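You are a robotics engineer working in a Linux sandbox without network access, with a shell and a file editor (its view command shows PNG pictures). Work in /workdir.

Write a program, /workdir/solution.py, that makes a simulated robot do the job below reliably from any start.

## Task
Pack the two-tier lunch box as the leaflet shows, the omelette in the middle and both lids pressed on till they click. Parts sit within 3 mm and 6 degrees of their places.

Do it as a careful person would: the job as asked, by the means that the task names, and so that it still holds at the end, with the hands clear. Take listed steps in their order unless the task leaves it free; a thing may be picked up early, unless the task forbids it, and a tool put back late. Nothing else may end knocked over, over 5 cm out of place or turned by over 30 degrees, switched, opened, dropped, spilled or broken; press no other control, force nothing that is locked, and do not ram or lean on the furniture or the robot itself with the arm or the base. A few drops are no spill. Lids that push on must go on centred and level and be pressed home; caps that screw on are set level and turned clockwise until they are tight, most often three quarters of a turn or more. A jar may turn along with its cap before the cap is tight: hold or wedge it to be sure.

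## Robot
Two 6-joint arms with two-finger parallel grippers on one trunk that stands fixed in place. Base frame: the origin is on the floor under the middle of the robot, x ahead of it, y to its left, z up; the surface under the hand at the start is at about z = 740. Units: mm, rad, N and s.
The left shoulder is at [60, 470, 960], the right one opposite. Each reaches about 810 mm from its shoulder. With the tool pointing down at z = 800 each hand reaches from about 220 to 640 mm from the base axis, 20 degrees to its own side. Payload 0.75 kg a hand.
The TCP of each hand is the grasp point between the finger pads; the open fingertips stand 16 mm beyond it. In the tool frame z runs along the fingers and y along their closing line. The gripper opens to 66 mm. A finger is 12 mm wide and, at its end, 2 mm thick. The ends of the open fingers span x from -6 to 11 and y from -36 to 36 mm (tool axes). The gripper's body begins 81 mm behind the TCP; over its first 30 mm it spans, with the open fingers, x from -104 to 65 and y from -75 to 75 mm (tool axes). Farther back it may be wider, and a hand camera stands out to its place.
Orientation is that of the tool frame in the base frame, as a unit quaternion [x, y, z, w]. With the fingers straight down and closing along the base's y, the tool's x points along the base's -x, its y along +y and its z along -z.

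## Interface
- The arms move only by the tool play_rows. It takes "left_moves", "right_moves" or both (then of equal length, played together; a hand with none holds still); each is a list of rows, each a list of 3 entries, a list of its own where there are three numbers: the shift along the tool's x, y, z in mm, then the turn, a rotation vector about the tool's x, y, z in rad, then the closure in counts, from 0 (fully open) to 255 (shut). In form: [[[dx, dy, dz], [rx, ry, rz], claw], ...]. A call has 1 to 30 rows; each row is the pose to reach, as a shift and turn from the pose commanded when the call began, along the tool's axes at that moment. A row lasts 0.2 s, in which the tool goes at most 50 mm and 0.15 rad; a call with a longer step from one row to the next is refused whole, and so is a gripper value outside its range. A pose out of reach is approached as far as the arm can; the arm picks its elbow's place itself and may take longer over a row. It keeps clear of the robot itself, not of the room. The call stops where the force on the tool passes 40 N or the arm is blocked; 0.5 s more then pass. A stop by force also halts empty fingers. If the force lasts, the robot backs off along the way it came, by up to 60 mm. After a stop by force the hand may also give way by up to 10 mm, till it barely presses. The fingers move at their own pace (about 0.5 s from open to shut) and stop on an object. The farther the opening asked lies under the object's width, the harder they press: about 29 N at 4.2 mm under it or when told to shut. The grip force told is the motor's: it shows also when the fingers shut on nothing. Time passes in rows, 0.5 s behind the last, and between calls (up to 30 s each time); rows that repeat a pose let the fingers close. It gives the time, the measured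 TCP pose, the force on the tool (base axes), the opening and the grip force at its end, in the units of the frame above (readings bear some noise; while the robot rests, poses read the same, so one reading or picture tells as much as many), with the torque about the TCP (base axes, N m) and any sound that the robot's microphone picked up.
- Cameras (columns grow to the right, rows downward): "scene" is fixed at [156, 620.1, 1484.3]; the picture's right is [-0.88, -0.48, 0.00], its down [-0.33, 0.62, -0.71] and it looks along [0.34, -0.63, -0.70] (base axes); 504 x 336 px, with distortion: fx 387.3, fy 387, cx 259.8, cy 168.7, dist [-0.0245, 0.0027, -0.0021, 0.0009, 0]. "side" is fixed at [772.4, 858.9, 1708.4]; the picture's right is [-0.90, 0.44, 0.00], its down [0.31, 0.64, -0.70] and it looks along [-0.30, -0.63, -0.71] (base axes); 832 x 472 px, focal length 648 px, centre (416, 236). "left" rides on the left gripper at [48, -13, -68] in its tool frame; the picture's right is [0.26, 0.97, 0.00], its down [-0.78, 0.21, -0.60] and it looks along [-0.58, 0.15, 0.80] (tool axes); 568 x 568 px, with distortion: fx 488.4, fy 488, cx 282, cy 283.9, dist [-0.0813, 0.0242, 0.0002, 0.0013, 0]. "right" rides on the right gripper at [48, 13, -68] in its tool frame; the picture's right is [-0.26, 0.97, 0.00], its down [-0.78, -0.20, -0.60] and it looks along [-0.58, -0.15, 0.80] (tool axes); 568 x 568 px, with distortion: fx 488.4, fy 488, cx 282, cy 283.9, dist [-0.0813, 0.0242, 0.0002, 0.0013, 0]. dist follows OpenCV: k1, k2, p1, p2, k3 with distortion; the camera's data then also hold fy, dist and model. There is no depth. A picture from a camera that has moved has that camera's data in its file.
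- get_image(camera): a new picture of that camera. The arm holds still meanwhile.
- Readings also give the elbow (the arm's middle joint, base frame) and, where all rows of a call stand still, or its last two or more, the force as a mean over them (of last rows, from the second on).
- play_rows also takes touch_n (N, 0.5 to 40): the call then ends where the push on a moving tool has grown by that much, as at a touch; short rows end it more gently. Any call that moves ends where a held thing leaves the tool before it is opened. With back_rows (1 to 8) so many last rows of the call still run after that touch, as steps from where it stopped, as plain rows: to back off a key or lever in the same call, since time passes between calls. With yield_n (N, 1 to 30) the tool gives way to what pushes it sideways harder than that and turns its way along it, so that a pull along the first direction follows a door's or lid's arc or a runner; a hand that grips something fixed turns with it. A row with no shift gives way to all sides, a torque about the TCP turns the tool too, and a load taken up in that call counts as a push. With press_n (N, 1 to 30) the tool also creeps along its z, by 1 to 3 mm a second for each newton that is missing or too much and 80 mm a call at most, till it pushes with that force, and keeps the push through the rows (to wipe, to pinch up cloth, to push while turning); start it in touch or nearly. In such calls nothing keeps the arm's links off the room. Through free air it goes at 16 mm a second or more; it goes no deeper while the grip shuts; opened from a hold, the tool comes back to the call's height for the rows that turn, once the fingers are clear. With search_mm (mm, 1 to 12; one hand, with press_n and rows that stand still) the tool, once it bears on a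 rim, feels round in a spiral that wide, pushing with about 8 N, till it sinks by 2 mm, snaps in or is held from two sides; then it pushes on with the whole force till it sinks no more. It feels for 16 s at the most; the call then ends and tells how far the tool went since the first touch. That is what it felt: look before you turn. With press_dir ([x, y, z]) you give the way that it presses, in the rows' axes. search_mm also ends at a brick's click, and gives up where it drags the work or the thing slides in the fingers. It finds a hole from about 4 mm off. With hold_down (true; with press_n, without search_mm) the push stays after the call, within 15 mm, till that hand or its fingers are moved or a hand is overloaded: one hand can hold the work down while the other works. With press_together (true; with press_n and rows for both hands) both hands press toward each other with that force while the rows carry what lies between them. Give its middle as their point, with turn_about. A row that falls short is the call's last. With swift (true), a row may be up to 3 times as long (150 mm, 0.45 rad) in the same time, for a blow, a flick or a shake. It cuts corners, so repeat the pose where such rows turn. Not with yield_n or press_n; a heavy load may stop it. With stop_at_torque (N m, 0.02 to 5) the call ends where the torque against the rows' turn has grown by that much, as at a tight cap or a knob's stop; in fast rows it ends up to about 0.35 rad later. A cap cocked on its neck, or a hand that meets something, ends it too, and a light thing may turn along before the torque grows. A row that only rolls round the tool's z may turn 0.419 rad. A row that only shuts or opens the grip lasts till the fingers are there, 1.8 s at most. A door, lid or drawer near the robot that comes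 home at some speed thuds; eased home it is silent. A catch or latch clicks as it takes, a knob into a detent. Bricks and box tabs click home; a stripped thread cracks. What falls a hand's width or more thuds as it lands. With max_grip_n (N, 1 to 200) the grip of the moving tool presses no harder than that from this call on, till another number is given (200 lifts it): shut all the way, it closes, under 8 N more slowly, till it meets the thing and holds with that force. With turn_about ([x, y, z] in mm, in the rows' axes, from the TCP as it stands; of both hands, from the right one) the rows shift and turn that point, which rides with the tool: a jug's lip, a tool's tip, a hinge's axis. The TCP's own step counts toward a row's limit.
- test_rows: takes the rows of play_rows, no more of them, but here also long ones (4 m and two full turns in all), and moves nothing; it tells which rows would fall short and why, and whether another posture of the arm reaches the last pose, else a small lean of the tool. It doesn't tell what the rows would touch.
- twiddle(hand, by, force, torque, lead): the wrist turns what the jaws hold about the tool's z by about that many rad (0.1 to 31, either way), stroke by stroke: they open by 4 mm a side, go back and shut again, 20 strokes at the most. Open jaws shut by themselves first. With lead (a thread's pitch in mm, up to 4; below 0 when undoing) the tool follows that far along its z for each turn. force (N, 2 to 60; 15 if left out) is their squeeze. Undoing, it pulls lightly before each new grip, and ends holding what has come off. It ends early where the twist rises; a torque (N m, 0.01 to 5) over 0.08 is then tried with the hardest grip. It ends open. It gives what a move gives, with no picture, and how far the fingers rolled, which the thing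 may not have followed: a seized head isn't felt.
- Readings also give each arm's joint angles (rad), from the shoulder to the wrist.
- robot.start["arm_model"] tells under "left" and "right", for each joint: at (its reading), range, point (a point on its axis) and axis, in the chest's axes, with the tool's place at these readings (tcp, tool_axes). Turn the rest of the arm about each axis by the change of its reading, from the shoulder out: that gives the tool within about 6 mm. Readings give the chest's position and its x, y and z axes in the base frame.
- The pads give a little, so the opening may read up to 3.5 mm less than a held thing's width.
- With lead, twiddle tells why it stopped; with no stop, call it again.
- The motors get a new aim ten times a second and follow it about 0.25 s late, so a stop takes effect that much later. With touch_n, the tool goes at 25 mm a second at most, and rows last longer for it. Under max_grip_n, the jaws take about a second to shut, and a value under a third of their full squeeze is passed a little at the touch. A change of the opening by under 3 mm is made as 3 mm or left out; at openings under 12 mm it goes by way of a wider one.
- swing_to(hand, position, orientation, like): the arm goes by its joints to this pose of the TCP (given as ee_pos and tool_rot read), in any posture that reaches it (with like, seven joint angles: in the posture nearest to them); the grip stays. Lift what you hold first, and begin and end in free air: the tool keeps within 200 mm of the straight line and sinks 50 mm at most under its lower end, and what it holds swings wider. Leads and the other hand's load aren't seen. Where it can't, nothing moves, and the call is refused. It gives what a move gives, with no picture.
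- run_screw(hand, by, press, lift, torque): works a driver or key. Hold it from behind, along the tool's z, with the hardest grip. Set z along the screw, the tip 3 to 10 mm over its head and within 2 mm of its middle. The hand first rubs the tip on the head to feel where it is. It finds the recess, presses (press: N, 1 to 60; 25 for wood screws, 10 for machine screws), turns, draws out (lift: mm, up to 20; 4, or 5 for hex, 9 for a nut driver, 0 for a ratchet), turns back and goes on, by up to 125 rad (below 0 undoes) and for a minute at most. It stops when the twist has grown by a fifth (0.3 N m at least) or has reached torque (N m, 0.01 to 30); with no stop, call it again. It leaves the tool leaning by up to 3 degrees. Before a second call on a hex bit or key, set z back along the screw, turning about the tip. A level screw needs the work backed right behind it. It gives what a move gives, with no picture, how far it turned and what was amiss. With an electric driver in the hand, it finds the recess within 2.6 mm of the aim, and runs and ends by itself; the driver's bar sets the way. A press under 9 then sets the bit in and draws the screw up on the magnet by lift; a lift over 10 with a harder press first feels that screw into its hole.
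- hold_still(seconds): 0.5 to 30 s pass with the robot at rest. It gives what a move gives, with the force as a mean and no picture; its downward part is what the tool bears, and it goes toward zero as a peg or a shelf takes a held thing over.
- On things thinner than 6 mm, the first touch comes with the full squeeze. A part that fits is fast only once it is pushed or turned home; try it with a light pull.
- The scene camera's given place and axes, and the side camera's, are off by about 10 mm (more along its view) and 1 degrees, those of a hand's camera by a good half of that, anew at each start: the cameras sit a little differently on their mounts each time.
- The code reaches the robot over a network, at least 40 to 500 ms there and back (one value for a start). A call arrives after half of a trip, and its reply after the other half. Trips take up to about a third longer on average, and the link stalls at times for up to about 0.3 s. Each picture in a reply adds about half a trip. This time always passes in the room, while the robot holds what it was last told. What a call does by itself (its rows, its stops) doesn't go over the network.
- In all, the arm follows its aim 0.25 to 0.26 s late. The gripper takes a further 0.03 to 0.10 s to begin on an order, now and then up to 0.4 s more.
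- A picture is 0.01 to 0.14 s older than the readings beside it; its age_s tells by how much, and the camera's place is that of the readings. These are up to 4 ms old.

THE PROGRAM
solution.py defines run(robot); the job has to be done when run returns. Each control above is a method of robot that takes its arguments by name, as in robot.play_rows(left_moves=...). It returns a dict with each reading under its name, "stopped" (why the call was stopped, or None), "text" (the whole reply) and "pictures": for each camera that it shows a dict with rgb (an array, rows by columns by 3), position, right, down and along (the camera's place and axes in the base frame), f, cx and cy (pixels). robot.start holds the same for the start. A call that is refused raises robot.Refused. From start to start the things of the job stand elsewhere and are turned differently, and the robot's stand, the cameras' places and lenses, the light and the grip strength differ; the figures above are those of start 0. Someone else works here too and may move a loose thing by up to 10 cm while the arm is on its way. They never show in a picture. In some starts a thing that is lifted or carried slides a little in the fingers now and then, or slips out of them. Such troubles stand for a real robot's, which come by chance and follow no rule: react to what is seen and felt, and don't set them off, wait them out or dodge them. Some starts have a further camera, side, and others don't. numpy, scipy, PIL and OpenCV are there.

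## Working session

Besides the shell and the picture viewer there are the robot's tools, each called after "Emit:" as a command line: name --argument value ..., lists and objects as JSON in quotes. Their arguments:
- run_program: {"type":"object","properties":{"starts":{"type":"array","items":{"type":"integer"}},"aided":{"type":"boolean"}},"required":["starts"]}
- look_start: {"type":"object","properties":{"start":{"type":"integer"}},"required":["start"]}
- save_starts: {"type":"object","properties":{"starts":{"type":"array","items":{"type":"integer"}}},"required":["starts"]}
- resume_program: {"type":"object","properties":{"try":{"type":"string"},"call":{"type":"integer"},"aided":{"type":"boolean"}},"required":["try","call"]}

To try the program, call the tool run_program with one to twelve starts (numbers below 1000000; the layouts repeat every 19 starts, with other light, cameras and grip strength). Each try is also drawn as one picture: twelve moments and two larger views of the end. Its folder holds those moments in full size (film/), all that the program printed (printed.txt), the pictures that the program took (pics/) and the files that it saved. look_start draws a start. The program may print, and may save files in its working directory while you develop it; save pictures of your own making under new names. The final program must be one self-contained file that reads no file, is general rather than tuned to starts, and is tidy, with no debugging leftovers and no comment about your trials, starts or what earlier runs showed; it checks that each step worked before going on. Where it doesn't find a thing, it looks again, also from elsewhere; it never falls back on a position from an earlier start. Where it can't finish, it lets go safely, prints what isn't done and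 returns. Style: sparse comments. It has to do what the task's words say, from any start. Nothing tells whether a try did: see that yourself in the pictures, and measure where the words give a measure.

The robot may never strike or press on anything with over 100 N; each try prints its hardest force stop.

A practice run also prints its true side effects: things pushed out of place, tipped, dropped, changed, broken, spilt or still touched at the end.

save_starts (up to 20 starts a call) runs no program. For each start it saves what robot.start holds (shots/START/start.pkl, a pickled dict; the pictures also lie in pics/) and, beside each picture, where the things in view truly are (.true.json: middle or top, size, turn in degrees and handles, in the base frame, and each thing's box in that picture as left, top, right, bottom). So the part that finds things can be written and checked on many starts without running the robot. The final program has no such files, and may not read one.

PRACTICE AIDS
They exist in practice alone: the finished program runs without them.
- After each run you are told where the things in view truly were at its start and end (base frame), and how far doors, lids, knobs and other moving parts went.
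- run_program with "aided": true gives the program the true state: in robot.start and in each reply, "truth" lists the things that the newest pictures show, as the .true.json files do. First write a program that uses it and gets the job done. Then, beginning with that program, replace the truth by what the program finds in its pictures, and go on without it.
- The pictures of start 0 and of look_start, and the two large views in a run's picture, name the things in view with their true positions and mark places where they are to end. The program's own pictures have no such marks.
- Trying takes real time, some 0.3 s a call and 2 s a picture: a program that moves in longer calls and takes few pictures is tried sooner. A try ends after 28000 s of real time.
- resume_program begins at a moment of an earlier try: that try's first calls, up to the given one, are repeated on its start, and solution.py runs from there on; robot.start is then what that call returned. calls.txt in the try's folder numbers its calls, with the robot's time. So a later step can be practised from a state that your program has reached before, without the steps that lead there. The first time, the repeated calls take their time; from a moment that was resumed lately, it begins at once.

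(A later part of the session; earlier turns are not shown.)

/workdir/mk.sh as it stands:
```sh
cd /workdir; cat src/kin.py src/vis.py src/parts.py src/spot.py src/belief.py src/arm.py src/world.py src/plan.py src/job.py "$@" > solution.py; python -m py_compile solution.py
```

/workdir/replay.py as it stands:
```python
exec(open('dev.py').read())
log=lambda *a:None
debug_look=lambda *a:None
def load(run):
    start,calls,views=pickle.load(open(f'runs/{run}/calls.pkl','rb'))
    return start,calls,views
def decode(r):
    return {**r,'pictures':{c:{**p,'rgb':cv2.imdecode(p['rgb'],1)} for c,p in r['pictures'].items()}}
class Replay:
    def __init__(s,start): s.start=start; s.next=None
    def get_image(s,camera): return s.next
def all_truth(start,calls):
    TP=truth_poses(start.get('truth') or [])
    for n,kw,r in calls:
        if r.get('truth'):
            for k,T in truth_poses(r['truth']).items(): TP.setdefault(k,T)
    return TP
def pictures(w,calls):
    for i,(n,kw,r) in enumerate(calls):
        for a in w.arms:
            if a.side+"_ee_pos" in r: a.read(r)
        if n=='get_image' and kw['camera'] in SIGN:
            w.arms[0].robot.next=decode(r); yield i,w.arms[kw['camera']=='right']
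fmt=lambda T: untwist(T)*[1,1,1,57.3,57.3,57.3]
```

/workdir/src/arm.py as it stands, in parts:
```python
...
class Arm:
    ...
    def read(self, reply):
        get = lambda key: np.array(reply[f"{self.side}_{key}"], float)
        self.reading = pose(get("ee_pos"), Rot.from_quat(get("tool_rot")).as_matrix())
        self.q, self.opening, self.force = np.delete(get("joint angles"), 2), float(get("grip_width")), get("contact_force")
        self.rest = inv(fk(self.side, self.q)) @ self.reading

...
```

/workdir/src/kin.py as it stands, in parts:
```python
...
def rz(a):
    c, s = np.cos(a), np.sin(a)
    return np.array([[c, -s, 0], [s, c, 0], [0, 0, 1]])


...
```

Emit:
run_program --starts '[10,11,13,15,16,17,18,80]' --aided true

```text
start 10: the program ran to its end; ended at 1442 s after 686 calls; force stops 0; side effects: none; picture: runs/021_start10/film.png
truly, at the start (base frame, mm): rice tier middle [485.0, -149.0, 761.0], turned -110.0 degrees; upper tier middle [441.0, 223.0, 756.0], turned 1.0 degrees; divider middle [308.0, 161.0, 770.0], turned -176.0 degrees; divider middle [311.0, 119.0, 770.0], turned -176.0 degrees; bean cup middle [308.0, 36.0, 761.0], turned -33.0 degrees; omelette cup middle [456.0, 66.0, 761.0], turned -123.0 degrees; tomato cup middle [315.0, -131.0, 761.0], turned 21.0 degrees; inner lid middle [559.0, 61.0, 749.0], turned 77.0 degrees; lunch box lid middle [546.0, -311.0, 754.0], turned 170.0 degrees; divider rack middle [309.0, 140.0, 751.0], turned -86.0 degrees; filter spout middle [375.0, 378.0, 811.0], turned -90.0 degrees; leaflet middle [752.0, -24.0, 873.0], turned -94.0 degrees; spout stand middle [375.0, 425.0, 753.0], turned -90.0 degrees
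truly, at the end (base frame, mm): rice tier middle [359.0, -7.0, 761.0], turned 164.0 degrees; upper tier middle [359.0, -7.0, 802.0], turned -16.0 degrees; divider middle [333.0, 0.0, 811.0], turned 74.0 degrees; divider middle [385.0, -15.0, 811.0], turned 74.0 degrees; bean cup middle [410.0, -22.0, 811.0], turned -106.0 degrees; omelette cup middle [360.0, -7.0, 811.0], turned -16.0 degrees; tomato cup middle [309.0, 7.0, 811.0], turned -106.0 degrees; inner lid middle [359.0, -7.0, 785.0], turned -16.0 degrees; lunch box lid middle [359.0, -7.0, 825.0], turned 164.0 degrees; filter spout middle [375.0, 378.0, 811.0], turned -90.0 degrees; cartridge stopper middle [375.0, 465.0, 771.0], turned 90.0 degrees; spout stand middle [375.0, 425.0, 753.0], turned -90.0 degrees; filter housing middle [550.0, 425.0, 805.0], turned 90.0 degrees; divider rack middle [310.0, 137.0, 751.0], turned -86.0 degrees; water filter base middle [504.0, 610.0, 769.0], turned -90.0 degrees; brass flame ring middle [415.0, -680.0, 747.0], turned 90.0 degrees
Trouble: dropped on purpose.
Trouble: the right arm: stopped in row 4 (right hand): the held thing left the tool; the commanded pose is now the measured one.
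Trouble: dropped on purpose.
Trouble: the right arm: stopped in row 5 (right hand): the held thing left the tool; the commanded pose is now the measured one.
Trouble: dropped on purpose.
Trouble: dropped on purpose.
Trouble: dropped on purpose.
The lunch box is packed.

start 11: the program ran to its end; ended at 1072 s after 504 calls; force stops 0; side effects: none; picture: runs/021_start11/film.png
truly, at the start (base frame, mm): rice tier middle [465.0, -165.0, 761.0], turned 89.0 degrees; upper tier middle [562.0, 225.0, 756.0], turned -60.0 degrees; divider middle [387.0, 182.0, 770.0], turned 177.0 degrees; divider middle [385.0, 140.0, 770.0], turned 177.0 degrees; bean cup middle [337.0, -120.0, 761.0], turned -143.0 degrees; omelette cup middle [602.0, -99.0, 761.0], turned 0.0 degrees; tomato cup middle [518.0, -316.0, 761.0], turned 175.0 degrees; inner lid middle [437.0, 21.0, 749.0], turned -175.0 degrees; lunch box lid middle [354.0, -335.0, 754.0], turned 176.0 degrees; divider rack middle [386.0, 161.0, 751.0], turned -93.0 degrees; filter spout middle [375.0, 328.0, 811.0], turned -90.0 degrees; spout stand middle [375.0, 375.0, 753.0], turned -90.0 degrees
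truly, at the end (base frame, mm): rice tier middle [367.0, 8.0, 761.0], turned 150.0 degrees; upper tier middle [368.0, 8.0, 802.0], turned -30.0 degrees; divider middle [344.0, 21.0, 811.0], turned 60.0 degrees; divider middle [391.0, -6.0, 811.0], turned 60.0 degrees; bean cup middle [322.0, 35.0, 811.0], turned -31.0 degrees; omelette cup middle [368.0, 8.0, 811.0], turned -31.0 degrees; tomato cup middle [414.0, -20.0, 811.0], turned 150.0 degrees; inner lid middle [367.0, 8.0, 785.0], turned 150.0 degrees; lunch box lid middle [368.0, 8.0, 826.0], turned -30.0 degrees; filter spout middle [375.0, 328.0, 811.0], turned -90.0 degrees; cartridge stopper middle [375.0, 415.0, 771.0], turned 90.0 degrees; spout stand middle [375.0, 375.0, 753.0], turned -90.0 degrees; filter housing middle [550.0, 375.0, 805.0], turned 90.0 degrees; divider rack middle [387.0, 158.0, 751.0], turned -93.0 degrees; water filter base middle [504.0, 560.0, 769.0], turned -90.0 degrees
Trouble: dropped on purpose.
Trouble: the upper isn't where it was.
Trouble: the upper isn't where it was.
Trouble: dropped on purpose.
The lunch box is packed.

start 13: the program ran to its end; ended at 725 s after 425 calls; force stops 0; side effects: none; picture: runs/021_start13/film.png
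truly, at the start (base frame, mm): rice tier middle [480.0, 143.0, 761.0], turned 178.0 degrees; upper tier middle [470.0, 390.0, 756.0], turned -96.0 degrees; divider middle [294.0, 224.0, 770.0], turned -159.0 degrees; divider middle [308.0, 184.0, 770.0], turned -159.0 degrees; bean cup middle [339.0, 64.0, 761.0], turned -119.0 degrees; omelette cup middle [295.0, -54.0, 761.0], turned 134.0 degrees; tomato cup middle [331.0, -134.0, 761.0], turned -137.0 degrees; inner lid middle [571.0, 223.0, 749.0], turned -177.0 degrees; lunch box lid middle [552.0, -15.0, 754.0], turned -133.0 degrees; filter spout middle [375.0, 528.0, 811.0], turned -90.0 degrees; divider rack middle [301.0, 204.0, 751.0], turned -69.0 degrees; filter housing middle [550.0, 575.0, 805.0], turned 90.0 degrees; spout stand middle [375.0, 575.0, 753.0], turned -90.0 degrees; cartridge stopper middle [375.0, 615.0, 771.0], turned 90.0 degrees
truly, at the end (base frame, mm): rice tier middle [289.0, 18.0, 761.0], turned 90.0 degrees; upper tier middle [289.0, 18.0, 802.0], turned -90.0 degrees; divider middle [289.0, -9.0, 811.0], turned -180.0 degrees; divider middle [289.0, 45.0, 811.0], turned -180.0 degrees; bean cup middle [288.0, 71.0, 811.0], turned -89.0 degrees; omelette cup middle [289.0, 17.0, 811.0], turned 90.0 degrees; tomato cup middle [289.0, -36.0, 811.0], turned -89.0 degrees; inner lid middle [289.0, 18.0, 785.0], turned 90.0 degrees; lunch box lid middle [289.0, 18.0, 825.0], turned -90.0 degrees; filter spout middle [375.0, 528.0, 811.0], turned -90.0 degrees; divider rack middle [300.0, 207.0, 751.0], turned -69.0 degrees; brass flame ring middle [415.0, -530.0, 747.0], turned 90.0 degrees; spout stand middle [375.0, 575.0, 753.0], turned -90.0 degrees; cartridge stopper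 middle [375.0, 615.0, 771.0], turned 90.0 degrees; filter housing middle [550.0, 575.0, 805.0], turned 90.0 degrees; burner head middle [415.0, -625.0, 755.0], turned 90.0 degrees
Trouble: dropped on purpose.
Trouble: dropped on purpose.
Trouble: dropped on purpose.
The lunch box is packed.

start 15: the program ran to its end; ended at 1458 s after 719 calls; force stops 0; side effects: lb tomato was dropped, not set down; lb omelette was dropped, not set down; lb bean was dropped, not set down; lb lid was dropped, not set down; picture: runs/021_start15/film.png
truly, at the start (base frame, mm): rice tier middle [463.0, 95.0, 761.0], turned -3.0 degrees; upper tier middle [598.0, 308.0, 756.0], turned 175.0 degrees; divider middle [455.0, 269.0, 770.0], turned 155.0 degrees; divider middle [437.0, 231.0, 770.0], turned 155.0 degrees; bean cup middle [366.0, -118.0, 761.0], turned -115.0 degrees; omelette cup middle [507.0, -118.0, 761.0], turned 109.0 degrees; tomato cup middle [515.0, -238.0, 761.0], turned -43.0 degrees; inner lid middle [640.0, 92.0, 749.0], turned -98.0 degrees; lunch box lid middle [624.0, -113.0, 754.0], turned -89.0 degrees; divider rack middle [446.0, 250.0, 751.0], turned -115.0 degrees; filter spout middle [425.0, 428.0, 811.0], turned -90.0 degrees; spout stand middle [425.0, 475.0, 753.0], turned -90.0 degrees
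truly, at the end (base frame, mm): rice tier middle [351.0, 29.0, 761.0], turned -90.0 degrees; upper tier middle [352.0, 30.0, 802.0], turned 90.0 degrees; divider middle [351.0, 57.0, 811.0], turned 180.0 degrees; divider middle [351.0, 3.0, 811.0], turned 180.0 degrees; bean cup middle [352.0, -24.0, 811.0], turned -90.0 degrees; omelette cup middle [351.0, 29.0, 811.0], turned 0.0 degrees; tomato cup middle [352.0, 82.0, 811.0], turned 0.0 degrees; inner lid middle [351.0, 29.0, 785.0], turned 90.0 degrees; lunch box lid middle [352.0, 30.0, 825.0], turned -90.0 degrees; filter spout middle [425.0, 428.0, 811.0], turned -90.0 degrees; divider rack middle [447.0, 251.0, 751.0], turned -115.0 degrees; spout stand middle [425.0, 475.0, 753.0], turned -90.0 degrees; cartridge stopper middle [425.0, 515.0, 771.0], turned 90.0 degrees; filter housing middle [600.0, 475.0, 805.0], turned 90.0 degrees; brass flame ring middle [465.0, -630.0, 747.0], turned 90.0 degrees
Trouble: dropped on purpose.
Trouble: dropped on purpose.
Trouble: dropped on purpose.
Trouble: dropped on purpose.
Trouble: dropped on purpose.
The lunch box is packed.

start 16: the program ran to its end; ended at 1131 s after 538 calls; force stops 0; side effects: none; picture: runs/021_start16/film.png
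truly, at the start (base frame, mm): rice tier middle [525.0, 30.0, 761.0], turned 27.0 degrees; upper tier middle [539.0, 287.0, 756.0], turned 31.0 degrees; divider middle [328.0, 237.0, 770.0], turned 176.0 degrees; divider middle [325.0, 195.0, 770.0], turned 176.0 degrees; bean cup middle [302.0, -66.0, 761.0], turned -79.0 degrees; omelette cup middle [369.0, -68.0, 761.0], turned -169.0 degrees; tomato cup middle [427.0, -155.0, 761.0], turned 148.0 degrees; inner lid middle [502.0, 147.0, 749.0], turned -175.0 degrees; lunch box lid middle [526.0, -199.0, 754.0], turned -104.0 degrees; divider rack middle [327.0, 216.0, 751.0], turned -94.0 degrees; filter spout middle [375.0, 428.0, 811.0], turned -90.0 degrees
truly, at the end (base frame, mm): rice tier middle [363.0, 34.0, 761.0], turned 1.0 degrees; upper tier middle [363.0, 34.0, 802.0], turned 1.0 degrees; divider middle [390.0, 34.0, 811.0], turned 92.0 degrees; divider middle [336.0, 34.0, 811.0], turned 91.0 degrees; bean cup middle [416.0, 34.0, 811.0], turned -89.0 degrees; omelette cup middle [363.0, 34.0, 811.0], turned -179.0 degrees; tomato cup middle [310.0, 32.0, 811.0], turned 91.0 degrees; inner lid middle [363.0, 34.0, 785.0], turned -179.0 degrees; lunch box lid middle [363.0, 34.0, 825.0], turned -179.0 degrees; filter spout middle [375.0, 428.0, 811.0], turned -90.0 degrees; divider rack middle [326.0, 215.0, 751.0], turned -94.0 degrees; spout stand middle [375.0, 475.0, 753.0], turned -90.0 degrees; cartridge stopper middle [375.0, 515.0, 771.0], turned 90.0 degrees; filter housing middle [550.0, 475.0, 805.0], turned 90.0 degrees; brass flame ring middle [415.0, -630.0, 747.0], turned 90.0 degrees; water filter base middle [504.0, 660.0, 769.0], turned -90.0 degrees
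Trouble: the inner isn't where it was.
Trouble: dropped on purpose.
Trouble: dropped on purpose.
The lunch box is packed.

start 17: the program ran to its end; ended at 1400 s after 688 calls; force stops 0; side effects: none; picture: runs/021_start17/film.png
truly, at the start (base frame, mm): rice tier middle [526.0, 18.0, 761.0], turned -12.0 degrees; upper tier middle [608.0, 324.0, 756.0], turned -117.0 degrees; divider middle [324.0, 202.0, 770.0], turned -147.0 degrees; divider middle [347.0, 167.0, 770.0], turned -147.0 degrees; bean cup middle [303.0, -39.0, 761.0], turned 149.0 degrees; omelette cup middle [362.0, -270.0, 761.0], turned -4.0 degrees; tomato cup middle [290.0, -225.0, 761.0], turned 109.0 degrees; inner lid middle [510.0, 121.0, 749.0], turned 174.0 degrees; lunch box lid middle [435.0, -134.0, 754.0], turned -121.0 degrees; divider rack middle [335.0, 185.0, 751.0], turned -57.0 degrees; filter spout middle [375.0, 428.0, 811.0], turned -90.0 degrees; leaflet middle [777.0, -50.0, 873.0], turned -86.0 degrees; spout stand middle [375.0, 475.0, 753.0], turned -90.0 degrees
truly, at the end (base frame, mm): rice tier middle [316.0, -3.0, 761.0], turned -90.0 degrees; upper tier middle [316.0, -3.0, 802.0], turned -90.0 degrees; divider middle [316.0, 24.0, 811.0], turned 180.0 degrees; divider middle [316.0, -30.0, 811.0], turned 180.0 degrees; bean cup middle [317.0, 51.0, 811.0], turned 0.0 degrees; omelette cup middle [317.0, -3.0, 811.0], turned 89.0 degrees; tomato cup middle [316.0, -57.0, 811.0], turned -180.0 degrees; inner lid middle [316.0, -3.0, 785.0], turned 90.0 degrees; lunch box lid middle [316.0, -3.0, 825.0], turned -90.0 degrees; filter spout middle [375.0, 428.0, 811.0], turned -90.0 degrees; spout stand middle [375.0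, 475.0, 753.0], turned -90.0 degrees; cartridge stopper middle [375.0, 515.0, 771.0], turned 90.0 degrees; divider rack middle [336.0, 183.0, 751.0], turned -56.0 degrees; filter housing middle [550.0, 475.0, 805.0], turned 90.0 degrees; brass flame ring middle [415.0, -630.0, 747.0], turned 90.0 degrees; water filter base middle [504.0, 660.0, 769.0], turned -90.0 degrees
Trouble: dropped on purpose.
Trouble: dropped on purpose.
Trouble: the left arm: stopped in row 4 (left hand): the held thing left the tool; the commanded pose is now the measured one.
Trouble: the right arm: stopped in row 6 (right hand): the held thing left the tool; the commanded pose is now the measured one.
Trouble: dropped on purpose.
Trouble: dropped on purpose.
The lunch box is packed.

start 18: the program ran to its end; ended at 2067 s after 787 calls; force stops 0; side effects: none; picture: runs/021_start18/film.png
truly, at the start (base frame, mm): rice tier middle [499.0, -49.0, 761.0], turned 86.0 degrees; upper tier middle [520.0, 316.0, 756.0], turned -120.0 degrees; divider middle [337.0, 162.0, 770.0], turned 163.0 degrees; divider middle [325.0, 121.0, 770.0], turned 163.0 degrees; bean cup middle [420.0, -15.0, 761.0], turned -19.0 degrees; omelette cup middle [315.0, -107.0, 761.0], turned 177.0 degrees; tomato cup middle [315.0, -14.0, 761.0], turned 133.0 degrees; inner lid middle [523.0, 132.0, 749.0], turned 19.0 degrees; lunch box lid middle [367.0, -212.0, 754.0], turned 6.0 degrees; divider rack middle [331.0, 141.0, 751.0], turned -107.0 degrees; filter spout middle [375.0, 428.0, 811.0], turned -90.0 degrees
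truly, at the end (base frame, mm): rice tier middle [297.0, -31.0, 761.0], turned 90.0 degrees; upper tier middle [297.0, -31.0, 802.0], turned -91.0 degrees; divider middle [296.0, -59.0, 811.0], turned 179.0 degrees; divider middle [298.0, -4.0, 811.0], turned 179.0 degrees; bean cup middle [299.0, 22.0, 811.0], turned 89.0 degrees; omelette cup middle [297.0, -32.0, 811.0], turned -90.0 degrees; tomato cup middle [297.0, -85.0, 811.0], turned -180.0 degrees; inner lid middle [297.0, -31.0, 785.0], turned -90.0 degrees; lunch box lid middle [416.0, -75.0, 754.0], turned 77.0 degrees; filter spout middle [375.0, 428.0, 811.0], turned -90.0 degrees; spout stand middle [375.0, 475.0, 753.0], turned -90.0 degrees; cartridge stopper middle [375.0, 515.0, 771.0], turned 90.0 degrees; divider rack middle [332.0, 142.0, 751.0], turned -106.0 degrees; filter housing middle [550.0, 475.0, 805.0], turned 90.0 degrees; brass flame ring middle [415.0, -630.0, 747.0], turned 90.0 degrees; water filter base middle [504.0, 660.0, 769.0], turned -90.0 degrees
Trouble: dropped on purpose.
Trouble: dropped on purpose.
Trouble: dropped on purpose.
Trouble: dropped on purpose.
Trouble: dropped on purpose.
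Trouble: the lid isn't where it was.
Trouble: can't find the lid.
Trouble: can't find the lid.
Trouble: can't find the lid.
Trouble: can't find the lid.
Trouble: can't find the lid.
Trouble: can't find the lid.
Trouble: can't find the lid.
Not packed: lid.

start 80: the program ran to its end; ended at 1683 s after 771 calls; force stops 0; side effects: none; picture: runs/021_start80/film.png
truly, at the start (base frame, mm): rice tier middle [513.0, -52.0, 761.0], turned 79.0 degrees; upper tier middle [625.0, 291.0, 756.0], turned -2.0 degrees; divider middle [436.0, 205.0, 770.0], turned 157.0 degrees; divider middle [419.0, 167.0, 770.0], turned 157.0 degrees; bean cup middle [361.0, 76.0, 761.0], turned 138.0 degrees; omelette cup middle [386.0, -174.0, 761.0], turned 155.0 degrees; tomato cup middle [346.0, -277.0, 761.0], turned -78.0 degrees; inner lid middle [606.0, 142.0, 749.0], turned 171.0 degrees; lunch box lid middle [637.0, -101.0, 754.0], turned -86.0 degrees; divider rack middle [428.0, 186.0, 751.0], turned -113.0 degrees; filter spout middle [425.0, 378.0, 811.0], turned -90.0 degrees; spout stand middle [425.0, 425.0, 753.0], turned -90.0 degrees; cartridge stopper middle [425.0, 465.0, 771.0], turned 90.0 degrees
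truly, at the end (base frame, mm): rice tier middle [347.0, 33.0, 761.0], turned 90.0 degrees; upper tier middle [347.0, 33.0, 803.0], turned -90.0 degrees; divider middle [347.0, 60.0, 812.0], turned -180.0 degrees; divider middle [347.0, 6.0, 812.0], turned -180.0 degrees; bean cup middle [347.0, 84.0, 812.0], turned 1.0 degrees; omelette cup middle [346.0, 33.0, 812.0], turned -89.0 degrees; tomato cup middle [348.0, -20.0, 812.0], turned 1.0 degrees; inner lid middle [347.0, 33.0, 786.0], turned 90.0 degrees; lunch box lid middle [347.0, 33.0, 826.0], turned -89.0 degrees; filter spout middle [425.0, 378.0, 811.0], turned -90.0 degrees; cartridge stopper middle [425.0, 465.0, 771.0], turned 90.0 degrees; spout stand middle [425.0, 425.0, 753.0], turned -90.0 degrees; divider rack middle [429.0, 187.0, 751.0], turned -114.0 degrees; filter housing middle [600.0, 425.0, 805.0], turned 90.0 degrees; water filter base middle [554.0, 610.0, 769.0], turned -90.0 degrees
Trouble: dropped on purpose.
Trouble: dropped on purpose.
Trouble: dropped on purpose.
Trouble: dropped on purpose.
Trouble: dropped on purpose.
The lunch box is packed.
```

```bash
cd /workdir; grep -h CHAOS runs/021_start15/log.txt runs/021_start17/log.txt runs/021_start18/log.txt runs/021_start80/log.txt| cut -c1-120; grep -E 'placed|centre' runs/021_start80/log.txt | cut -c1-120; grep -h -E 'TROUBLE|hunt lid' runs/021_start18/log.txt | cut -c1-120 | sed -n 1,22p
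```

```text
[146] CHAOS upper [435.7  85.7 852.1  -0.1  -0.5 -66.3]
[270] CHAOS bean [361.  -69.7 889.9   0.1  -0.3  77.4]
[327] CHAOS omelette [357.3  18.4 890.4   0.7  -0.5  85.3]
[562] CHAOS tomato [468.3 -78.3 891.    3.1   5.4 106.1]
[649] CHAOS lid [ 417.4  -31.1  887.2    0.3   -0.1 -118.7]
[34] CHAOS bean [ 527.7 -200.3  846.     0.1   -0.1  -45.1]
[83] CHAOS inner [350.3  12.1 847.6  -0.2  -0.7 -73.9]
[447] CHAOS omelette [320.7 -22.  898.2   0.9  -0.4  -0.3]
[577] CHAOS tomato [312.4 -98.4 895.2   0.7  -0.4  71.7]
[33] CHAOS omelette [ 455.3 -163.3  845.7    0.1   -0.3  -57.5]
[54] CHAOS tomato [ 433.9 -103.2  844.9    0.5    0.4  -69.3]
[138] CHAOS upper [429.3  87.8 848.5  -0.2   0.2  77.8]
[260] CHAOS bean [341.7  13.1 881.7  -0.4   0.3  -6.4]
[400] CHAOS lid [299.8 -32.6 892.9   0.3  -0.4  89.4]
[60] CHAOS inner [ 448.8   25.6  847.     2.4    3.7 -108. ]
[271] CHAOS bean [360.5 -26.7 902.2   0.   -0.8 -38.5]
[420] CHAOS omelette [407.3 -51.1 895.9   0.9   0.4 -37.3]
[533] CHAOS tomato [367.  -36.8 883.7   0.4  -0.4  46.2]
[689] CHAOS lid [ 447.5  -12.2  898.1   -1.7   -2.5 -125.1]
[145]    placed inner [True, True] [ 0.2 -0.   1.5 -0.4  0.3 -0.3]
[178]    placed upper [True, True] [-0.2 -0.   1.1 -0.2  0.1  0. ]
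[215]    placed divider1 [True, True] [ 0.3 -0.6  0.2 -0.4 -0.2 -0.1]
[252]    placed divider2 [True, True] [ 0.5 -0.1  0.5 -1.1 -0.5  0.2]
[389]    centre 0 [-0.8 -1.6  0.3]
[396]    centre 1 [0.3 0.1 0.4]
[401]    placed bean [True, True] [-0.1 -0.2  0.1 -0.1  0.   0.2]
[485]    centre 0 [ 2.5 -1.   0.3]
[491]    centre 1 [-0.9  1.2  0.4]
[498]    centre 2 [-2.5 -0.4  0.4]
[504]    centre 3 [ 1.6 -0.2  1.3]
[509]    centre 4 [0.2 1.  0.3]
[514]    placed omelette [True, True] [ 0.1  0.9 -0.1  0.3  0.2 -0.1]
[649]    centre 0 [ 0.5 -2.2  1.2]
[653]    centre 1 [-0.1  1.1  1. ]
[658]    placed tomato [True, True] [ 0.3  1.5  0.6  1.1 -0.2 -0.2]
[769]    placed lid [True, True] [ 0.5  0.1  0.5 -0.2 -0.1  0.1]
[33] TROUBLE dropped on purpose
[54] TROUBLE dropped on purpose
[138] TROUBLE dropped on purpose
[260] TROUBLE dropped on purpose
[400] TROUBLE dropped on purpose
[416]    hunt lid 1 0 0 0.48 [425.7 -74.9 736.5  -6.4  -4.2  76.5]
[416]    hunt lid 2 0 0 0.34 [406.8 -76.  758.   15.8  10.7  77.3]
[416]    hunt lid 3 0 0 0.48 [426.4 -76.2 735.2  -4.3  -7.1  78.4]
[416]    hunt lid 4 0 0 0.35 [417.6 -71.8 745.   -8.1   4.2  70.6]
[416]    hunt lid 5 0 0 0.48 [424.9 -74.7 737.4  -6.   -5.1  76.9]
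[416]    hunt lid 6 0 0 0.32 [417.2 -78.2 751.5   2.7 -19.2  83.5]
[416]    hunt lid 7 0 0 0.24 [384.2 -70.9 789.   10.9   3.1  79.7]
[416]    hunt lid 8 0 0 0.33 [405.1 -76.  759.8  17.   10.6  77.8]
[420] TROUBLE the lid isn't where it was
[438]    hunt lid 1 0 0 0.37 [423.7 -75.5 737.7  -7.3  -3.5  76.3]
[438]    hunt lid 2 0 0 0.38 [421.  -75.  738.    4.5   5.6  76.4]
[438]    hunt lid 3 0 0 0.11 [383.6 -63.4 775.3  27.   20.1  78.1]
[438]    hunt lid 4 0 0 0.34 [414.1 -72.1 752.5  30.6  26.8  71.9]
[438]    hunt lid 5 0 0 0.29 [406.2 -72.1 759.9  21.7  17.4  75.7]
[438]    hunt lid 6 0 0 0.34 [411.7 -71.3 754.6  31.1  27.1  71.9]
[438]    hunt lid 7 0 0 0.34 [431.5 -73.2 739.2 -40.7 -29.4  72.8]
[438]    hunt lid 8 0 0 0.15 [389.1 -68.3 768.5  22.7  17.1  77.3]
```

View /workdir/runs/021_start18/film.png

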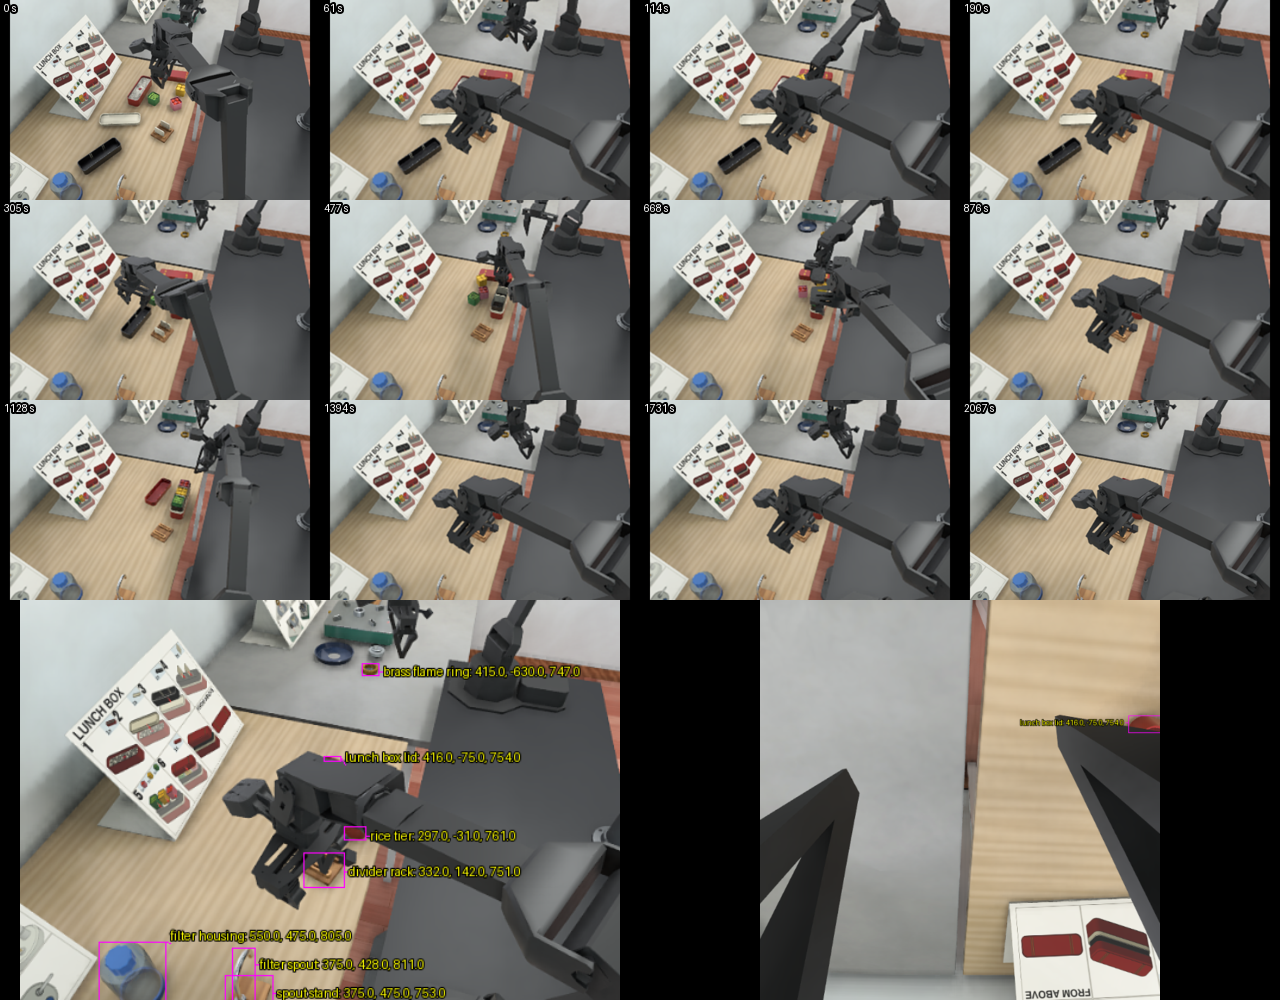

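```bash
cd /workdir; export OMP_NUM_THREADS=1 OPENBLAS_NUM_THREADS=1; sh mk.sh src/dbg.py; cat evc.sh; ls runs/021_start80 | grep -v ov_ ; ls runs/021_start80/film | head -20; sh evc.sh 021_start80 | head -40
```

```text
for r in "$@"; do echo "== $r"; grep -E "CHAOS|TROUBLE|aside|tow |hunt|Error" runs/$r/log.txt | awk -F'[][]' '$2>22' | python -c "
import sys,re
best=None; out=[]
for l in sys.stdin:
    l=re.sub(r' +',' ',l.strip().replace('[ ','['))
    if ' hunt ' in l:
        sc=float(l.split()[6])
        if best is None or sc>best[0]: best=(sc,l)
        continue
    if best: out.append(re.sub(r'(\d{2,})\.\d*',r'\1',best[1])); best=None
    if 'on purpose' in l: continue
    if 'CHAOS' in l or 'aside' in l or 'tow' in l: l=' '.join(l.split()[:3])
    out.append(l.replace('the commanded pose is now the measured one','')[:90])
print('; '.join(out))
"; done
calls.pkl
calls.txt
film
film.png
log.txt
pics
printed.txt
solution.py
00_0s.png
01_49s.png
02_99s.png
03_145s.png
04_274s.png
05_385s.png
06_590s.png
07_847s.png
08_1044s.png
09_1225s.png
10_1514s.png
11_1683s.png
== 021_start80
[60] CHAOS inner; [79] hunt inner 1 0 0 0.87 [468 33 782 -0.2 -0.1 85]; [79] aside inner; [271] CHAOS bean; [288] hunt bean 1 1 2 0.48 [356 -52 816 -28 -23 -109]; [288] aside bean; [324] hunt bean 1 1 2 0.77 [491 -163 738 -0.6 -1.5 -179]; [420] CHAOS omelette; [425] aside omelette; [533] CHAOS tomato; [549] hunt tomato 1 1 1 0.70 [482 -169 738 -0.7 -0.2 156]; [549] aside tomato; [589] hunt tomato 1 1 2 0.73 [491 -159 739 -0.3 -0.5 179]; [658] tow lid; [668] tow z; [689] CHAOS lid
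```

```bash
cd /workdir; export OMP_NUM_THREADS=1 OPENBLAS_NUM_THREADS=1; cat > t_final.py <<'EOF'
exec(open('replay.py').read())
import glob
np.set_printoptions(precision=1,suppress=True,linewidth=200)
verbose='-v' in sys.argv
allo=[]
for d in sorted(sum([glob.glob(f'runs/{p}*') for p in sys.argv[1:]],[])):
    try: start,calls,views=load(d[5:])
    except Exception: continue
    hist={}; up=None
    for i,(n,kw,r) in enumerate(calls):
        tr={t['name']:t for t in r.get('truth') or []}
        if 'upper tier' in tr: up=tr['upper tier']
        if up is None or up['centre'][2]<795 or up['centre'][2]>805: continue
        for c in ('bean','omelette','tomato'):
            t=tr.get(c+' cup')
            if t and 'upper tier' in tr and abs(t['centre'][2]-811)<1.5:
                v=rz(-np.radians(up['yaw']))@(np.array(t['centre'])-up['centre'])
                v[0]=abs(v[0])-53.7 if c!='omelette' else v[0]
                if abs(v[0])<10 and abs(v[1])<10: hist.setdefault(c,[]).append((i+1,*v[:2].round(1)))
    if verbose:
        for c,h in hist.items(): print(c,[(a,float(b),float(e)) for a,b,e in h])
    o={c:np.array(h)[-4:,1:].mean(0) for c,h in hist.items()}
    allo+=[(np.linalg.norm(v),d[5:],c,v) for c,v in o.items()]
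allo.sort(key=lambda a:-a[0]); print(len(allo),'median %.1f'%np.median([a[0] for a in allo]))
for a in allo[:12]: print('%.1f'%a[0],*a[1:])
EOF
python t_final.py -v 021_start80 | cut -c1-900; python t_final.py 017 018 020 021
```

```text
bean [(385, 0.8, 0.2), (386, 2.2, 0.3), (387, 1.5, -0.5), (388, 1.5, -0.5), (389, 1.5, -0.5), (394, 0.1, -0.5), (395, 2.2, -1.1), (396, 0.1, -0.5), (397, 0.1, -0.5), (398, 0.1, -0.5), (399, 0.1, -0.5), (400, 0.1, -0.5), (401, 0.1, -0.5), (402, 0.1, -0.5), (403, 0.1, -0.5), (404, 0.1, -0.5), (405, 0.1, -0.5), (406, 0.1, -0.5), (407, 0.1, -0.5), (408, 0.1, -0.5), (409, 0.1, -0.5), (410, 0.1, -0.5), (411, 0.1, -0.5), (412, 0.1, -0.5), (413, 0.1, -0.5), (414, 0.1, -0.5), (415, 0.1, -0.5), (416, 0.1, -0.5), (417, 0.1, -0.5), (418, 0.1, -0.5), (419, 0.1, -0.5), (420, 0.1, -0.5), (421, 0.1, -0.5), (422, 0.1, -0.5), (423, 0.1, -0.5), (424, 0.1, -0.5), (425, 0.1, -0.5), (426, 0.1, -0.5), (427, 0.1, -0.5), (428, 0.1, -0.5), (429, 0.1, -0.5), (430, 0.1, -0.5), (431, 0.1, -0.5), (432, 0.1, -0.5), (433, 0.1, -0.5), (434, 0.1, -0.5), (435, 0.1, -0.5), (436, 0.1, -0.5), (437, 0.1, -0.5), (438, 0.1, -0.
omelette [(481, -1.4, 0.0), (483, -2.8, 1.5), (484, -2.8, 1.5), (485, -2.8, 1.5), (486, 2.9, 1.4), (490, 1.4, -1.4), (491, 1.4, -1.4), (496, 1.4, -0.0), (497, -0.7, 0.7), (498, 2.8, -0.0), (502, 0.7, 0.7), (505, 0.0, 0.0), (507, 1.4, -0.0), (509, 0.7, -0.7), (510, 0.7, -0.7), (511, 0.7, -0.7), (512, 0.7, -0.7), (513, 0.7, -0.7), (514, 0.7, -0.7), (515, 0.7, -0.7), (516, 0.7, -0.7), (517, 0.7, -0.7), (518, 0.7, -0.7), (519, 0.7, -0.7), (520, 0.7, -0.7), (521, 0.7, -0.7), (522, 0.7, -0.7), (523, 0.7, -0.7), (524, 0.7, -0.7), (525, 0.7, -0.7), (526, 0.7, -0.7), (527, 0.7, -0.7), (528, 0.7, -0.7), (529, 0.7, -0.7), (530, 0.7, -0.7), (531, 0.7, -0.7), (532,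 0.7, -0.7), (533, 0.7, -0.7), (534, 0.7, -0.7), (535, 0.7, -0.7), (536, 0.7, -0.7), (537, 0.7, -0.7), (538, 0.7, -0.7), (539, 0.7, -0.7), (540, 0.7, -0.7), (541, 0.7, -0.7), (542, 0.7, -0.7), (543, 0.7, -0.7), (544, 0.7, -0.7), (545, 0.7, 
tomato [(646, -1.4, 0.5), (652, 1.5, 0.5), (654, 0.8, 1.2), (655, 0.8, 1.2), (656, 0.8, 1.2), (657, 0.8, 1.2), (658, 0.8, 1.2), (659, 0.8, 1.2), (660, 0.8, 1.2), (661, 0.8, 1.2), (662, 0.8, 1.2), (663, 0.8, 1.2), (664, 0.8, 1.2), (665, 0.8, 1.2), (666, 0.8, 1.2), (667, 0.8, 1.2), (668, 0.8, 1.2), (669, 0.8, 1.2), (670, 0.8, 1.2), (671, 0.8, 1.2), (672, 0.8, 1.2), (673, 0.8, 1.2), (674, 0.8, 1.2), (675, 0.8, 1.2), (676, 0.8, 1.2), (677, 0.8, 1.2), (678, 0.8, 1.2), (679, 0.8, 1.2), (680, 0.8, 1.2), (681, 0.8, 1.2), (682, 0.8, 1.2), (683, 0.8, 1.2), (684, 0.8, 1.2), (685, 0.8, 1.2), (686, 0.8, 1.2), (687, 0.8, 1.2), (688, 0.8, 1.2), (689, 0.8, 1.2), (690, 0.8, 1.2), (691, 0.8, 1.2), (692, 0.8, 1.2), (693, 0.8, 1.2), (694, 0.8, 1.2), (695, 0.8, 1.2), (696, 0.8, 1.2), (697, 0.8, 1.2), (698, 0.8, 1.2), (699, 0.8, 1.2), (700, 0.8, 1.2), (701, 0.8, 1.2), (702, 0.8, 1.2), (703, 0.8, 1.2), (704, 0
3 median 1.2
2.7 021_start80 bean [-2.7  0. ]
1.2 021_start80 tomato [-0.7  1. ]
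1.0 021_start80 omelette [ 0. -1.]
96 median 1.0
2.7 021_start80 bean [-2.7  0. ]
2.2 017_start90 omelette [-2. -1.]
2.2 020_start80 omelette [2. 1.]
2.2 017_start87 tomato [-2.1  0.5]
2.1 017_start79 tomato [-0.7  2. ]
2.0 018_start79 bean [-0.7 -1.9]
2.0 017_start81 bean [-2.  -0.3]
1.8 021_start10 tomato [-1.8 -0.3]
1.7 017_start85 bean [-1.7 -0.2]
1.7 021_start15 tomato [-1.7  0. ]
1.6 020_start82 bean [ 1.3 -1. ]
1.5 017_start83 omelette [-0.4  1.4]
```

```bash
cd /workdir; export OMP_NUM_THREADS=1 OPENBLAS_NUM_THREADS=1; sed -i 's/for c,h in hist.items(): print(c,\[(a,float(b),float(e)) for a,b,e in h\])/for c,h in hist.items(): print(c,[(a,float(b),float(e)) for k,(a,b,e) in enumerate(h) if k==0 or h[k-1][1:]!=(b,e)])/' t_final.py; for r in 021_start80 017_start90 020_start80 017_start87 017_start79 018_start79 017_start81; do echo $r; python t_final.py -v $r | grep -E '^(bean|omel|toma)' | cut -c1-330; grep -E 'placed (bean|omel|toma|lid)' runs/$r*/log.txt | cut -c1-90; done; awk -F'[][]' '$2>=686 && $2<=735' runs/021_start80/log.txt | grep -v -E 'spot|settle' | cut -c1-170
```

```text
021_start80
bean [(385, 0.8, 0.2), (386, 2.2, 0.3), (387, 1.5, -0.5), (394, 0.1, -0.5), (395, 2.2, -1.1), (396, 0.1, -0.5), (720, -2.7, 0.0), (758, -3.7, 0.0), (761, -2.7, 0.0), (762, -3.7, 0.0), (763, -2.7, 0.0)]
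omelette [(481, -1.4, 0.0), (483, -2.8, 1.5), (486, 2.9, 1.4), (490, 1.4, -1.4), (496, 1.4, -0.0), (497, -0.7, 0.7), (498, 2.8, -0.0), (502, 0.7, 0.7), (505, 0.0, 0.0), (507, 1.4, -0.0), (509, 0.7, -0.7), (720, -1.0, -1.0), (758, -0.0, -1.0), (761, -1.0, -1.0), (762, -0.0, -1.0)]
tomato [(646, -1.4, 0.5), (652, 1.5, 0.5), (654, 0.8, 1.2), (720, -1.7, 1.0), (758, -0.7, 1.0), (761, -1.7, 1.0), (762, -0.7, 1.0)]
[401]    placed bean [True, True] [-0.1 -0.2  0.1 -0.1  0.   0.2]
[514]    placed omelette [True, True] [ 0.1  0.9 -0.1  0.3  0.2 -0.1]
[658]    placed tomato [True, True] [ 0.3  1.5  0.6  1.1 -0.2 -0.2]
[769]    placed lid [True, True] [ 0.5  0.1  0.5 -0.2 -0.1  0.1]
017_start90
bean [(243, -0.7, -1.0), (328, 0.3, -1.0), (331, -0.7, -1.0), (375, 0.3, -0.0), (376, 0.3, -1.0), (378, 0.3, -0.0), (379, 0.3, -1.0), (388, 0.3, -0.0), (389, 0.3, -1.0)]
omelette [(279, -1.0, -0.0), (284, -2.0, -0.0), (287, 2.0, 0.0), (290, 0.0, 0.0), (291, -1.0, -1.0), (328, -2.0, -1.0), (331, -1.0, -1.0), (375, -2.0, -0.0), (376, -2.0, -1.0), (378, -2.0, -0.0), (379, -2.0, -1.0), (388, -2.0, -0.0), (389, -2.0, -1.0), (391, -1.0, -1.0), (392, -2.0, -1.0)]
tomato [(327, 2.3, -1.0), (329, 1.3, -1.0), (331, 2.3, -1.0), (332, -2.7, -1.0), (335, -0.7, -1.0), (336, 0.3, -1.0), (375, -0.7, 0.0), (376, -0.7, -1.0), (378, -0.7, 0.0), (379, -0.7, -1.0), (388, -0.7, 0.0), (389, 0.3, -1.0), (393, -0.7, -1.0)]
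[251]    placed bean [True, True] [ 1.2  0.3  0.3  0.3 -0.5 -0.3]
[296]    placed omelette [True, True] [ 1.2  1.   0.1  0.8 -0.3  0.1]
[341]    placed tomato [True, True] [ 0.3  0.4 -0.1 -0.1  0.   0.1]
[383]    placed lid [True, True] [ 1.   0.   1.9 -0.1  0.1 -0. ]
[397]    placed lid [True, True] [ 0.3  0.3  0.  -0.2  0.1 -0. ]
020_start80
bean [(236, -0.7, -0.0), (237, 0.3, -0.0), (274, -0.7, -0.0), (283, 0.3, 1.0), (287, 0.3, -0.0), (323, 0.3, 1.0), (325, 0.3, -0.0), (378, -0.7, -1.0), (388, -0.7, -0.0), (389, -0.7, 0.9), (390, 0.3, 0.9), (403, 0.3, -0.0), (404, -0.7, -0.0), (407, 0.3, -0.0), (408, -0.7, -1.0), (409, 0.3, -0.0)]
omelette [(274, -1.0, 1.0), (277, -3.0, 1.0), (288, 1.0, -0.0), (323, 1.0, 1.0), (325, 1.0, -0.0), (326, 1.0, 1.0), (378, 1.0, -0.0), (388, 1.0, 1.0), (408, 1.0, -0.0), (409, 2.0, 1.0)]
tomato [(322, 0.3, 0.0), (323, -0.7, 1.0), (325, 0.3, 0.0), (326, 0.3, 1.0), (374, -0.7, 1.0), (378, 0.3, 0.0), (388, 0.3, 1.0), (389, -0.7, 0.1), (403, -0.7, 1.0), (404, 0.3, 1.0), (406, -0.7, 1.0), (408, 0.3, 1.0), (409, -0.7, 1.0)]
[244]    placed bean [True, True] [ 0.1 -0.2  0.3 -0.  -0.1  0. ]
[292]    placed omelette [True, True] [-1.1 -0.9  0.1 -0.   0.   0. ]
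[330]    placed tomato [True, True] [-0.1 -0.4  0.   0.2  0.   0.2]
[415]    placed lid [True, True] [-0.6 -0.1  0.6 -0.4 -0.   0. ]
017_start87
bean [(277, 1.0, -0.7), (278, 0.6, -2.1), (282, -0.4, -0.4), (283, 0.0, 1.0), (285, -1.2, -0.9), (287, -0.4, 0.5), (330, 0.2, -0.3), (332, -0.4, -0.4), (333, -0.4, 0.5), (416, 0.2, -0.3), (417, -0.4, 0.5), (420, 0.2, -0.3), (421, -0.4, 0.5)]
omelette [(332, 0.9, 0.5), (413, 0.3, 1.4), (416, 0.9, 0.5), (417, 0.3, 1.4), (420, 0.9, 0.5)]
tomato [(382, -0.4, -0.5), (384, -0.7, 0.8), (416, -2.1, 0.5), (417, -1.6, 1.3), (419, -0.7, 0.8), (420, -1.2, -0.0), (424, -0.7, 0.8), (435, -1.6, 1.3), (436, -0.7, 0.8), (439, -1.2, -0.0), (440, -2.1, 0.5)]
[293]    placed bean [True, True] [ 0.7  0.2  0.6 -0.1 -0.3  0.4]
[340]    placed omelette [True, True] [ 0.3  0.7  0.   0.4 -0.   0.1]
[391]    placed tomato [True, True] [-0.  -1.2  0.  -0.7 -0.2  0. ]
[428]    placed lid [True, True] [ 0.  -0.7  1.6 -0.3  0.2  0.1]
[444]    placed lid [True, True] [-0.1 -0.4  1.2 -0.2  0.2  0. ]
017_start79
bean [(275, 0.3, -1.0), (310, 1.3, -0.0), (313, 0.3, -0.0), (356, 1.3, -0.0), (357, 1.3, -1.0), (394, 0.3, -1.0), (411, 1.3, -1.0), (412, 0.3, -0.0), (414, 0.3, -1.0), (416, 0.3, -0.0)]
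omelette [(309, 0.0, -1.0), (310, -1.0, -1.0), (313, -1.0, 1.0), (316, 0.0, 0.0), (317, -0.0, 1.0), (356, -1.0, 1.0), (357, -1.0, -0.0), (394, 0.0, 0.0), (411, -1.0, -0.0), (412, -0.0, 1.0), (414, 0.0, 0.0), (416, -0.0, 1.0)]
tomato [(356, -1.7, 1.0), (394, -0.7, 1.0), (411, -1.7, 1.0), (412, -1.7, 2.0), (413, -0.7, 2.0), (414, -0.7, 1.0), (416, -0.7, 2.0)]
[283]    placed bean [True, True] [-0.1 -0.3  0.3 -0.2 -0.4 -0.4]
[322]    placed omelette [True, True] [-0.2  0.4  0.3  0.   0.2 -0.3]
[364]    placed tomato [True, True] [-0.9 -0.4  0.4  0.1  0.1  0.1]
[403]    placed lid [True, True] [-1.1  0.   1.8 -0.2 -0.  -0.1]
[420]    placed lid [True, True] [-0.5 -0.   1.5 -0.2 -0.1 -0. ]
018_start79
bean [(332, 1.3, 0.0), (333, 3.3, 0.0), (334, 0.3, -0.9), (336, -0.7, -0.9), (516, 0.3, -0.0), (519, -0.7, -0.0), (558, 0.3, -0.0), (559, -0.7, -0.0), (560, 0.3, -0.0), (563, -0.7, -1.0), (564, -0.7, -0.0), (566, -0.7, -0.9), (568, -0.7, -1.9)]
omelette [(478, 0.0, -1.0)]
tomato [(519, 0.3, -1.0), (558, 0.3, -2.0), (566, 0.3, -1.1), (568, 0.3, -0.1)]
[341]    placed bean [True, True] [-0.6 -0.5  0.1 -0.2  0.2 -0.3]
[486]    placed omelette [True, True] [-0.4 -0.2  0.4  0.1  0.  -0.3]
[527]    placed tomato [True, True] [ 0.4  0.8  0.2  0.2  0.1 -0.2]
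[572]    placed lid [True, True] [-0.2  0.   0.4 -0.2 -0.1 -0.1]
017_start81
bean [(308, -0.7, 1.1), (309, 0.1, 0.5), (312, 0.1, -1.0), (314, 0.8, -1.6), (316, 1.5, -0.9), (317, -1.3, -1.0), (320, -0.6, -0.3), (322, -1.3, -1.0), (361, -1.4, 0.4), (362, -0.6, -0.3), (380, -2.0, -0.3), (382, -0.6, -0.3), (498, -1.4, 0.4), (499, -2.0, -0.3), (503, -1.3, -1.0), (518, -2.0, -0.3)]
omelette [(381, 0.0, 1.4), (382, -0.7, 0.7), (385, 0.0, 1.4), (499, 0.7, 0.7), (502, 0.0, 1.4), (504, 0.7, 0.7), (514, 0.0, 0.0), (515, -0.7, 0.7), (518, 0.0, 1.4)]
tomato [(416, -0.6, 0.3), (417, 0.1, 1.0), (499, 0.8, 0.2)]
[327]    placed bean [True, True] [-0.2 -1.2  0.4 -0.1 -0.  -0.1]
[389]    placed omelette [True, True] [ 0.2  1.   0.3 -0.1 -0.2 -0. ]
[424]    placed tomato [True, True] [-0.4 -1.3  0.6 -1.5  0.8 -0.2]
[508]    placed lid [True, True] [-1.  -0.2  1.7 -0.  -0.1 -0. ]
[522]    placed lid [True, True] [-0.9 -0.1  1.5  0.   0.   0. ]
[689] CHAOS lid [ 447.5  -12.2  898.1   -1.7   -2.5 -125.1]
[689] TROUBLE dropped on purpose
[694]    new lid [ 472.5  -27.7 -134.5] 1.0308566753710673
[694] look right  
[694] site (np.float64(281.0), np.float64(-363.0)) False ['lid']
[694] site (np.float64(281.0), np.float64(-363.0)) [340.  30. 740.   0.   0.  90.] []
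[694] fetch rice right 32.97682927462786 [ -3.   0.  36. 180.  -0.   0.]
[697] look right rice*:- bean:0.88 omelette:0.92 divider2:0.84  | rice true [406.0, 5.0, 761.0] 46.0 tilt 0 d [-5.  -4.9 -0.1]
[699] look right rice*:- omelette:0.87  | rice true [406.0, 5.0, 761.0] 46.0 tilt 0 d [-5.1 -4.9 -0.1]
[701]    down z 762.9 err [-0.3 -0.1  3.   0.2 -0.4  0.2] F [0.5 1.5 1.6] open 66.0
[706]    gripped z 761.0 err [-1.3  0.7  1.   0.2  0.3 -0.2] F [-6.4 -8.3 -1.1] open 57.7
[708] look right rice*:-  | rice true [403.0, 4.0, 775.0] 46.0 tilt 2 d [-5.2 -4.8 -2.6]
[708]    in hand [   2.5    0.    37.  -180.     0.    -0.1] [ 0.4  0.  21. ]
[712] look right rice*:-  | rice true [344.0, 32.0, 783.0] 90.0 tilt 1 d [-5.8 -3.6 -2.2]
[712]    in hand [   2.5    0.    37.  -180.     0.    -0.1] [ 0.4  0.  21. ]
[713] look right rice*:-  | rice true [344.0, 32.0, 783.0] 90.0 tilt 1 d [-5.9 -3.5 -2.2]
[713]    in hand [   2.5    0.    37.  -180.     0.    -0.1] [ 0.4  0.  21. ]
[718]    down [[-0.6, 0.8, 0.6], [-0.6, 0.8, 0.7], [-0.6, 0.8, 0.3], [-0.6, 0.8, 0.4]]
[723]     chi omelette 207.1 [ 3.4  0.9  0.1 -0.   0.1 -0.4]
[723] look right rice*:- bean:0.89 omelette:0.87  | rice true [347.0, 33.0, 761.0] 90.0 tilt 0 d [-5.5 -4.2  0. ]
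[723] fetch lid right 62.292541947148 [  -1.     0.    23.  -179.7    0.    11. ]
[727] look right lid*:0.69  | lid true [478.0, -23.0, 754.0] -134.0 tilt 0 d [-5.3 -4.3 -0. ]
[729] look right lid*:0.66  | lid true [478.0, -23.0, 754.0] -134.0 tilt 0 d [-5.4 -4.2 -0. ]
[734]    down z 746.0 err [-1.3 -1.5 -0.7 -0.2  0.2 -0. ] F [-7.3 -7.1  1.2] open 66.0
```

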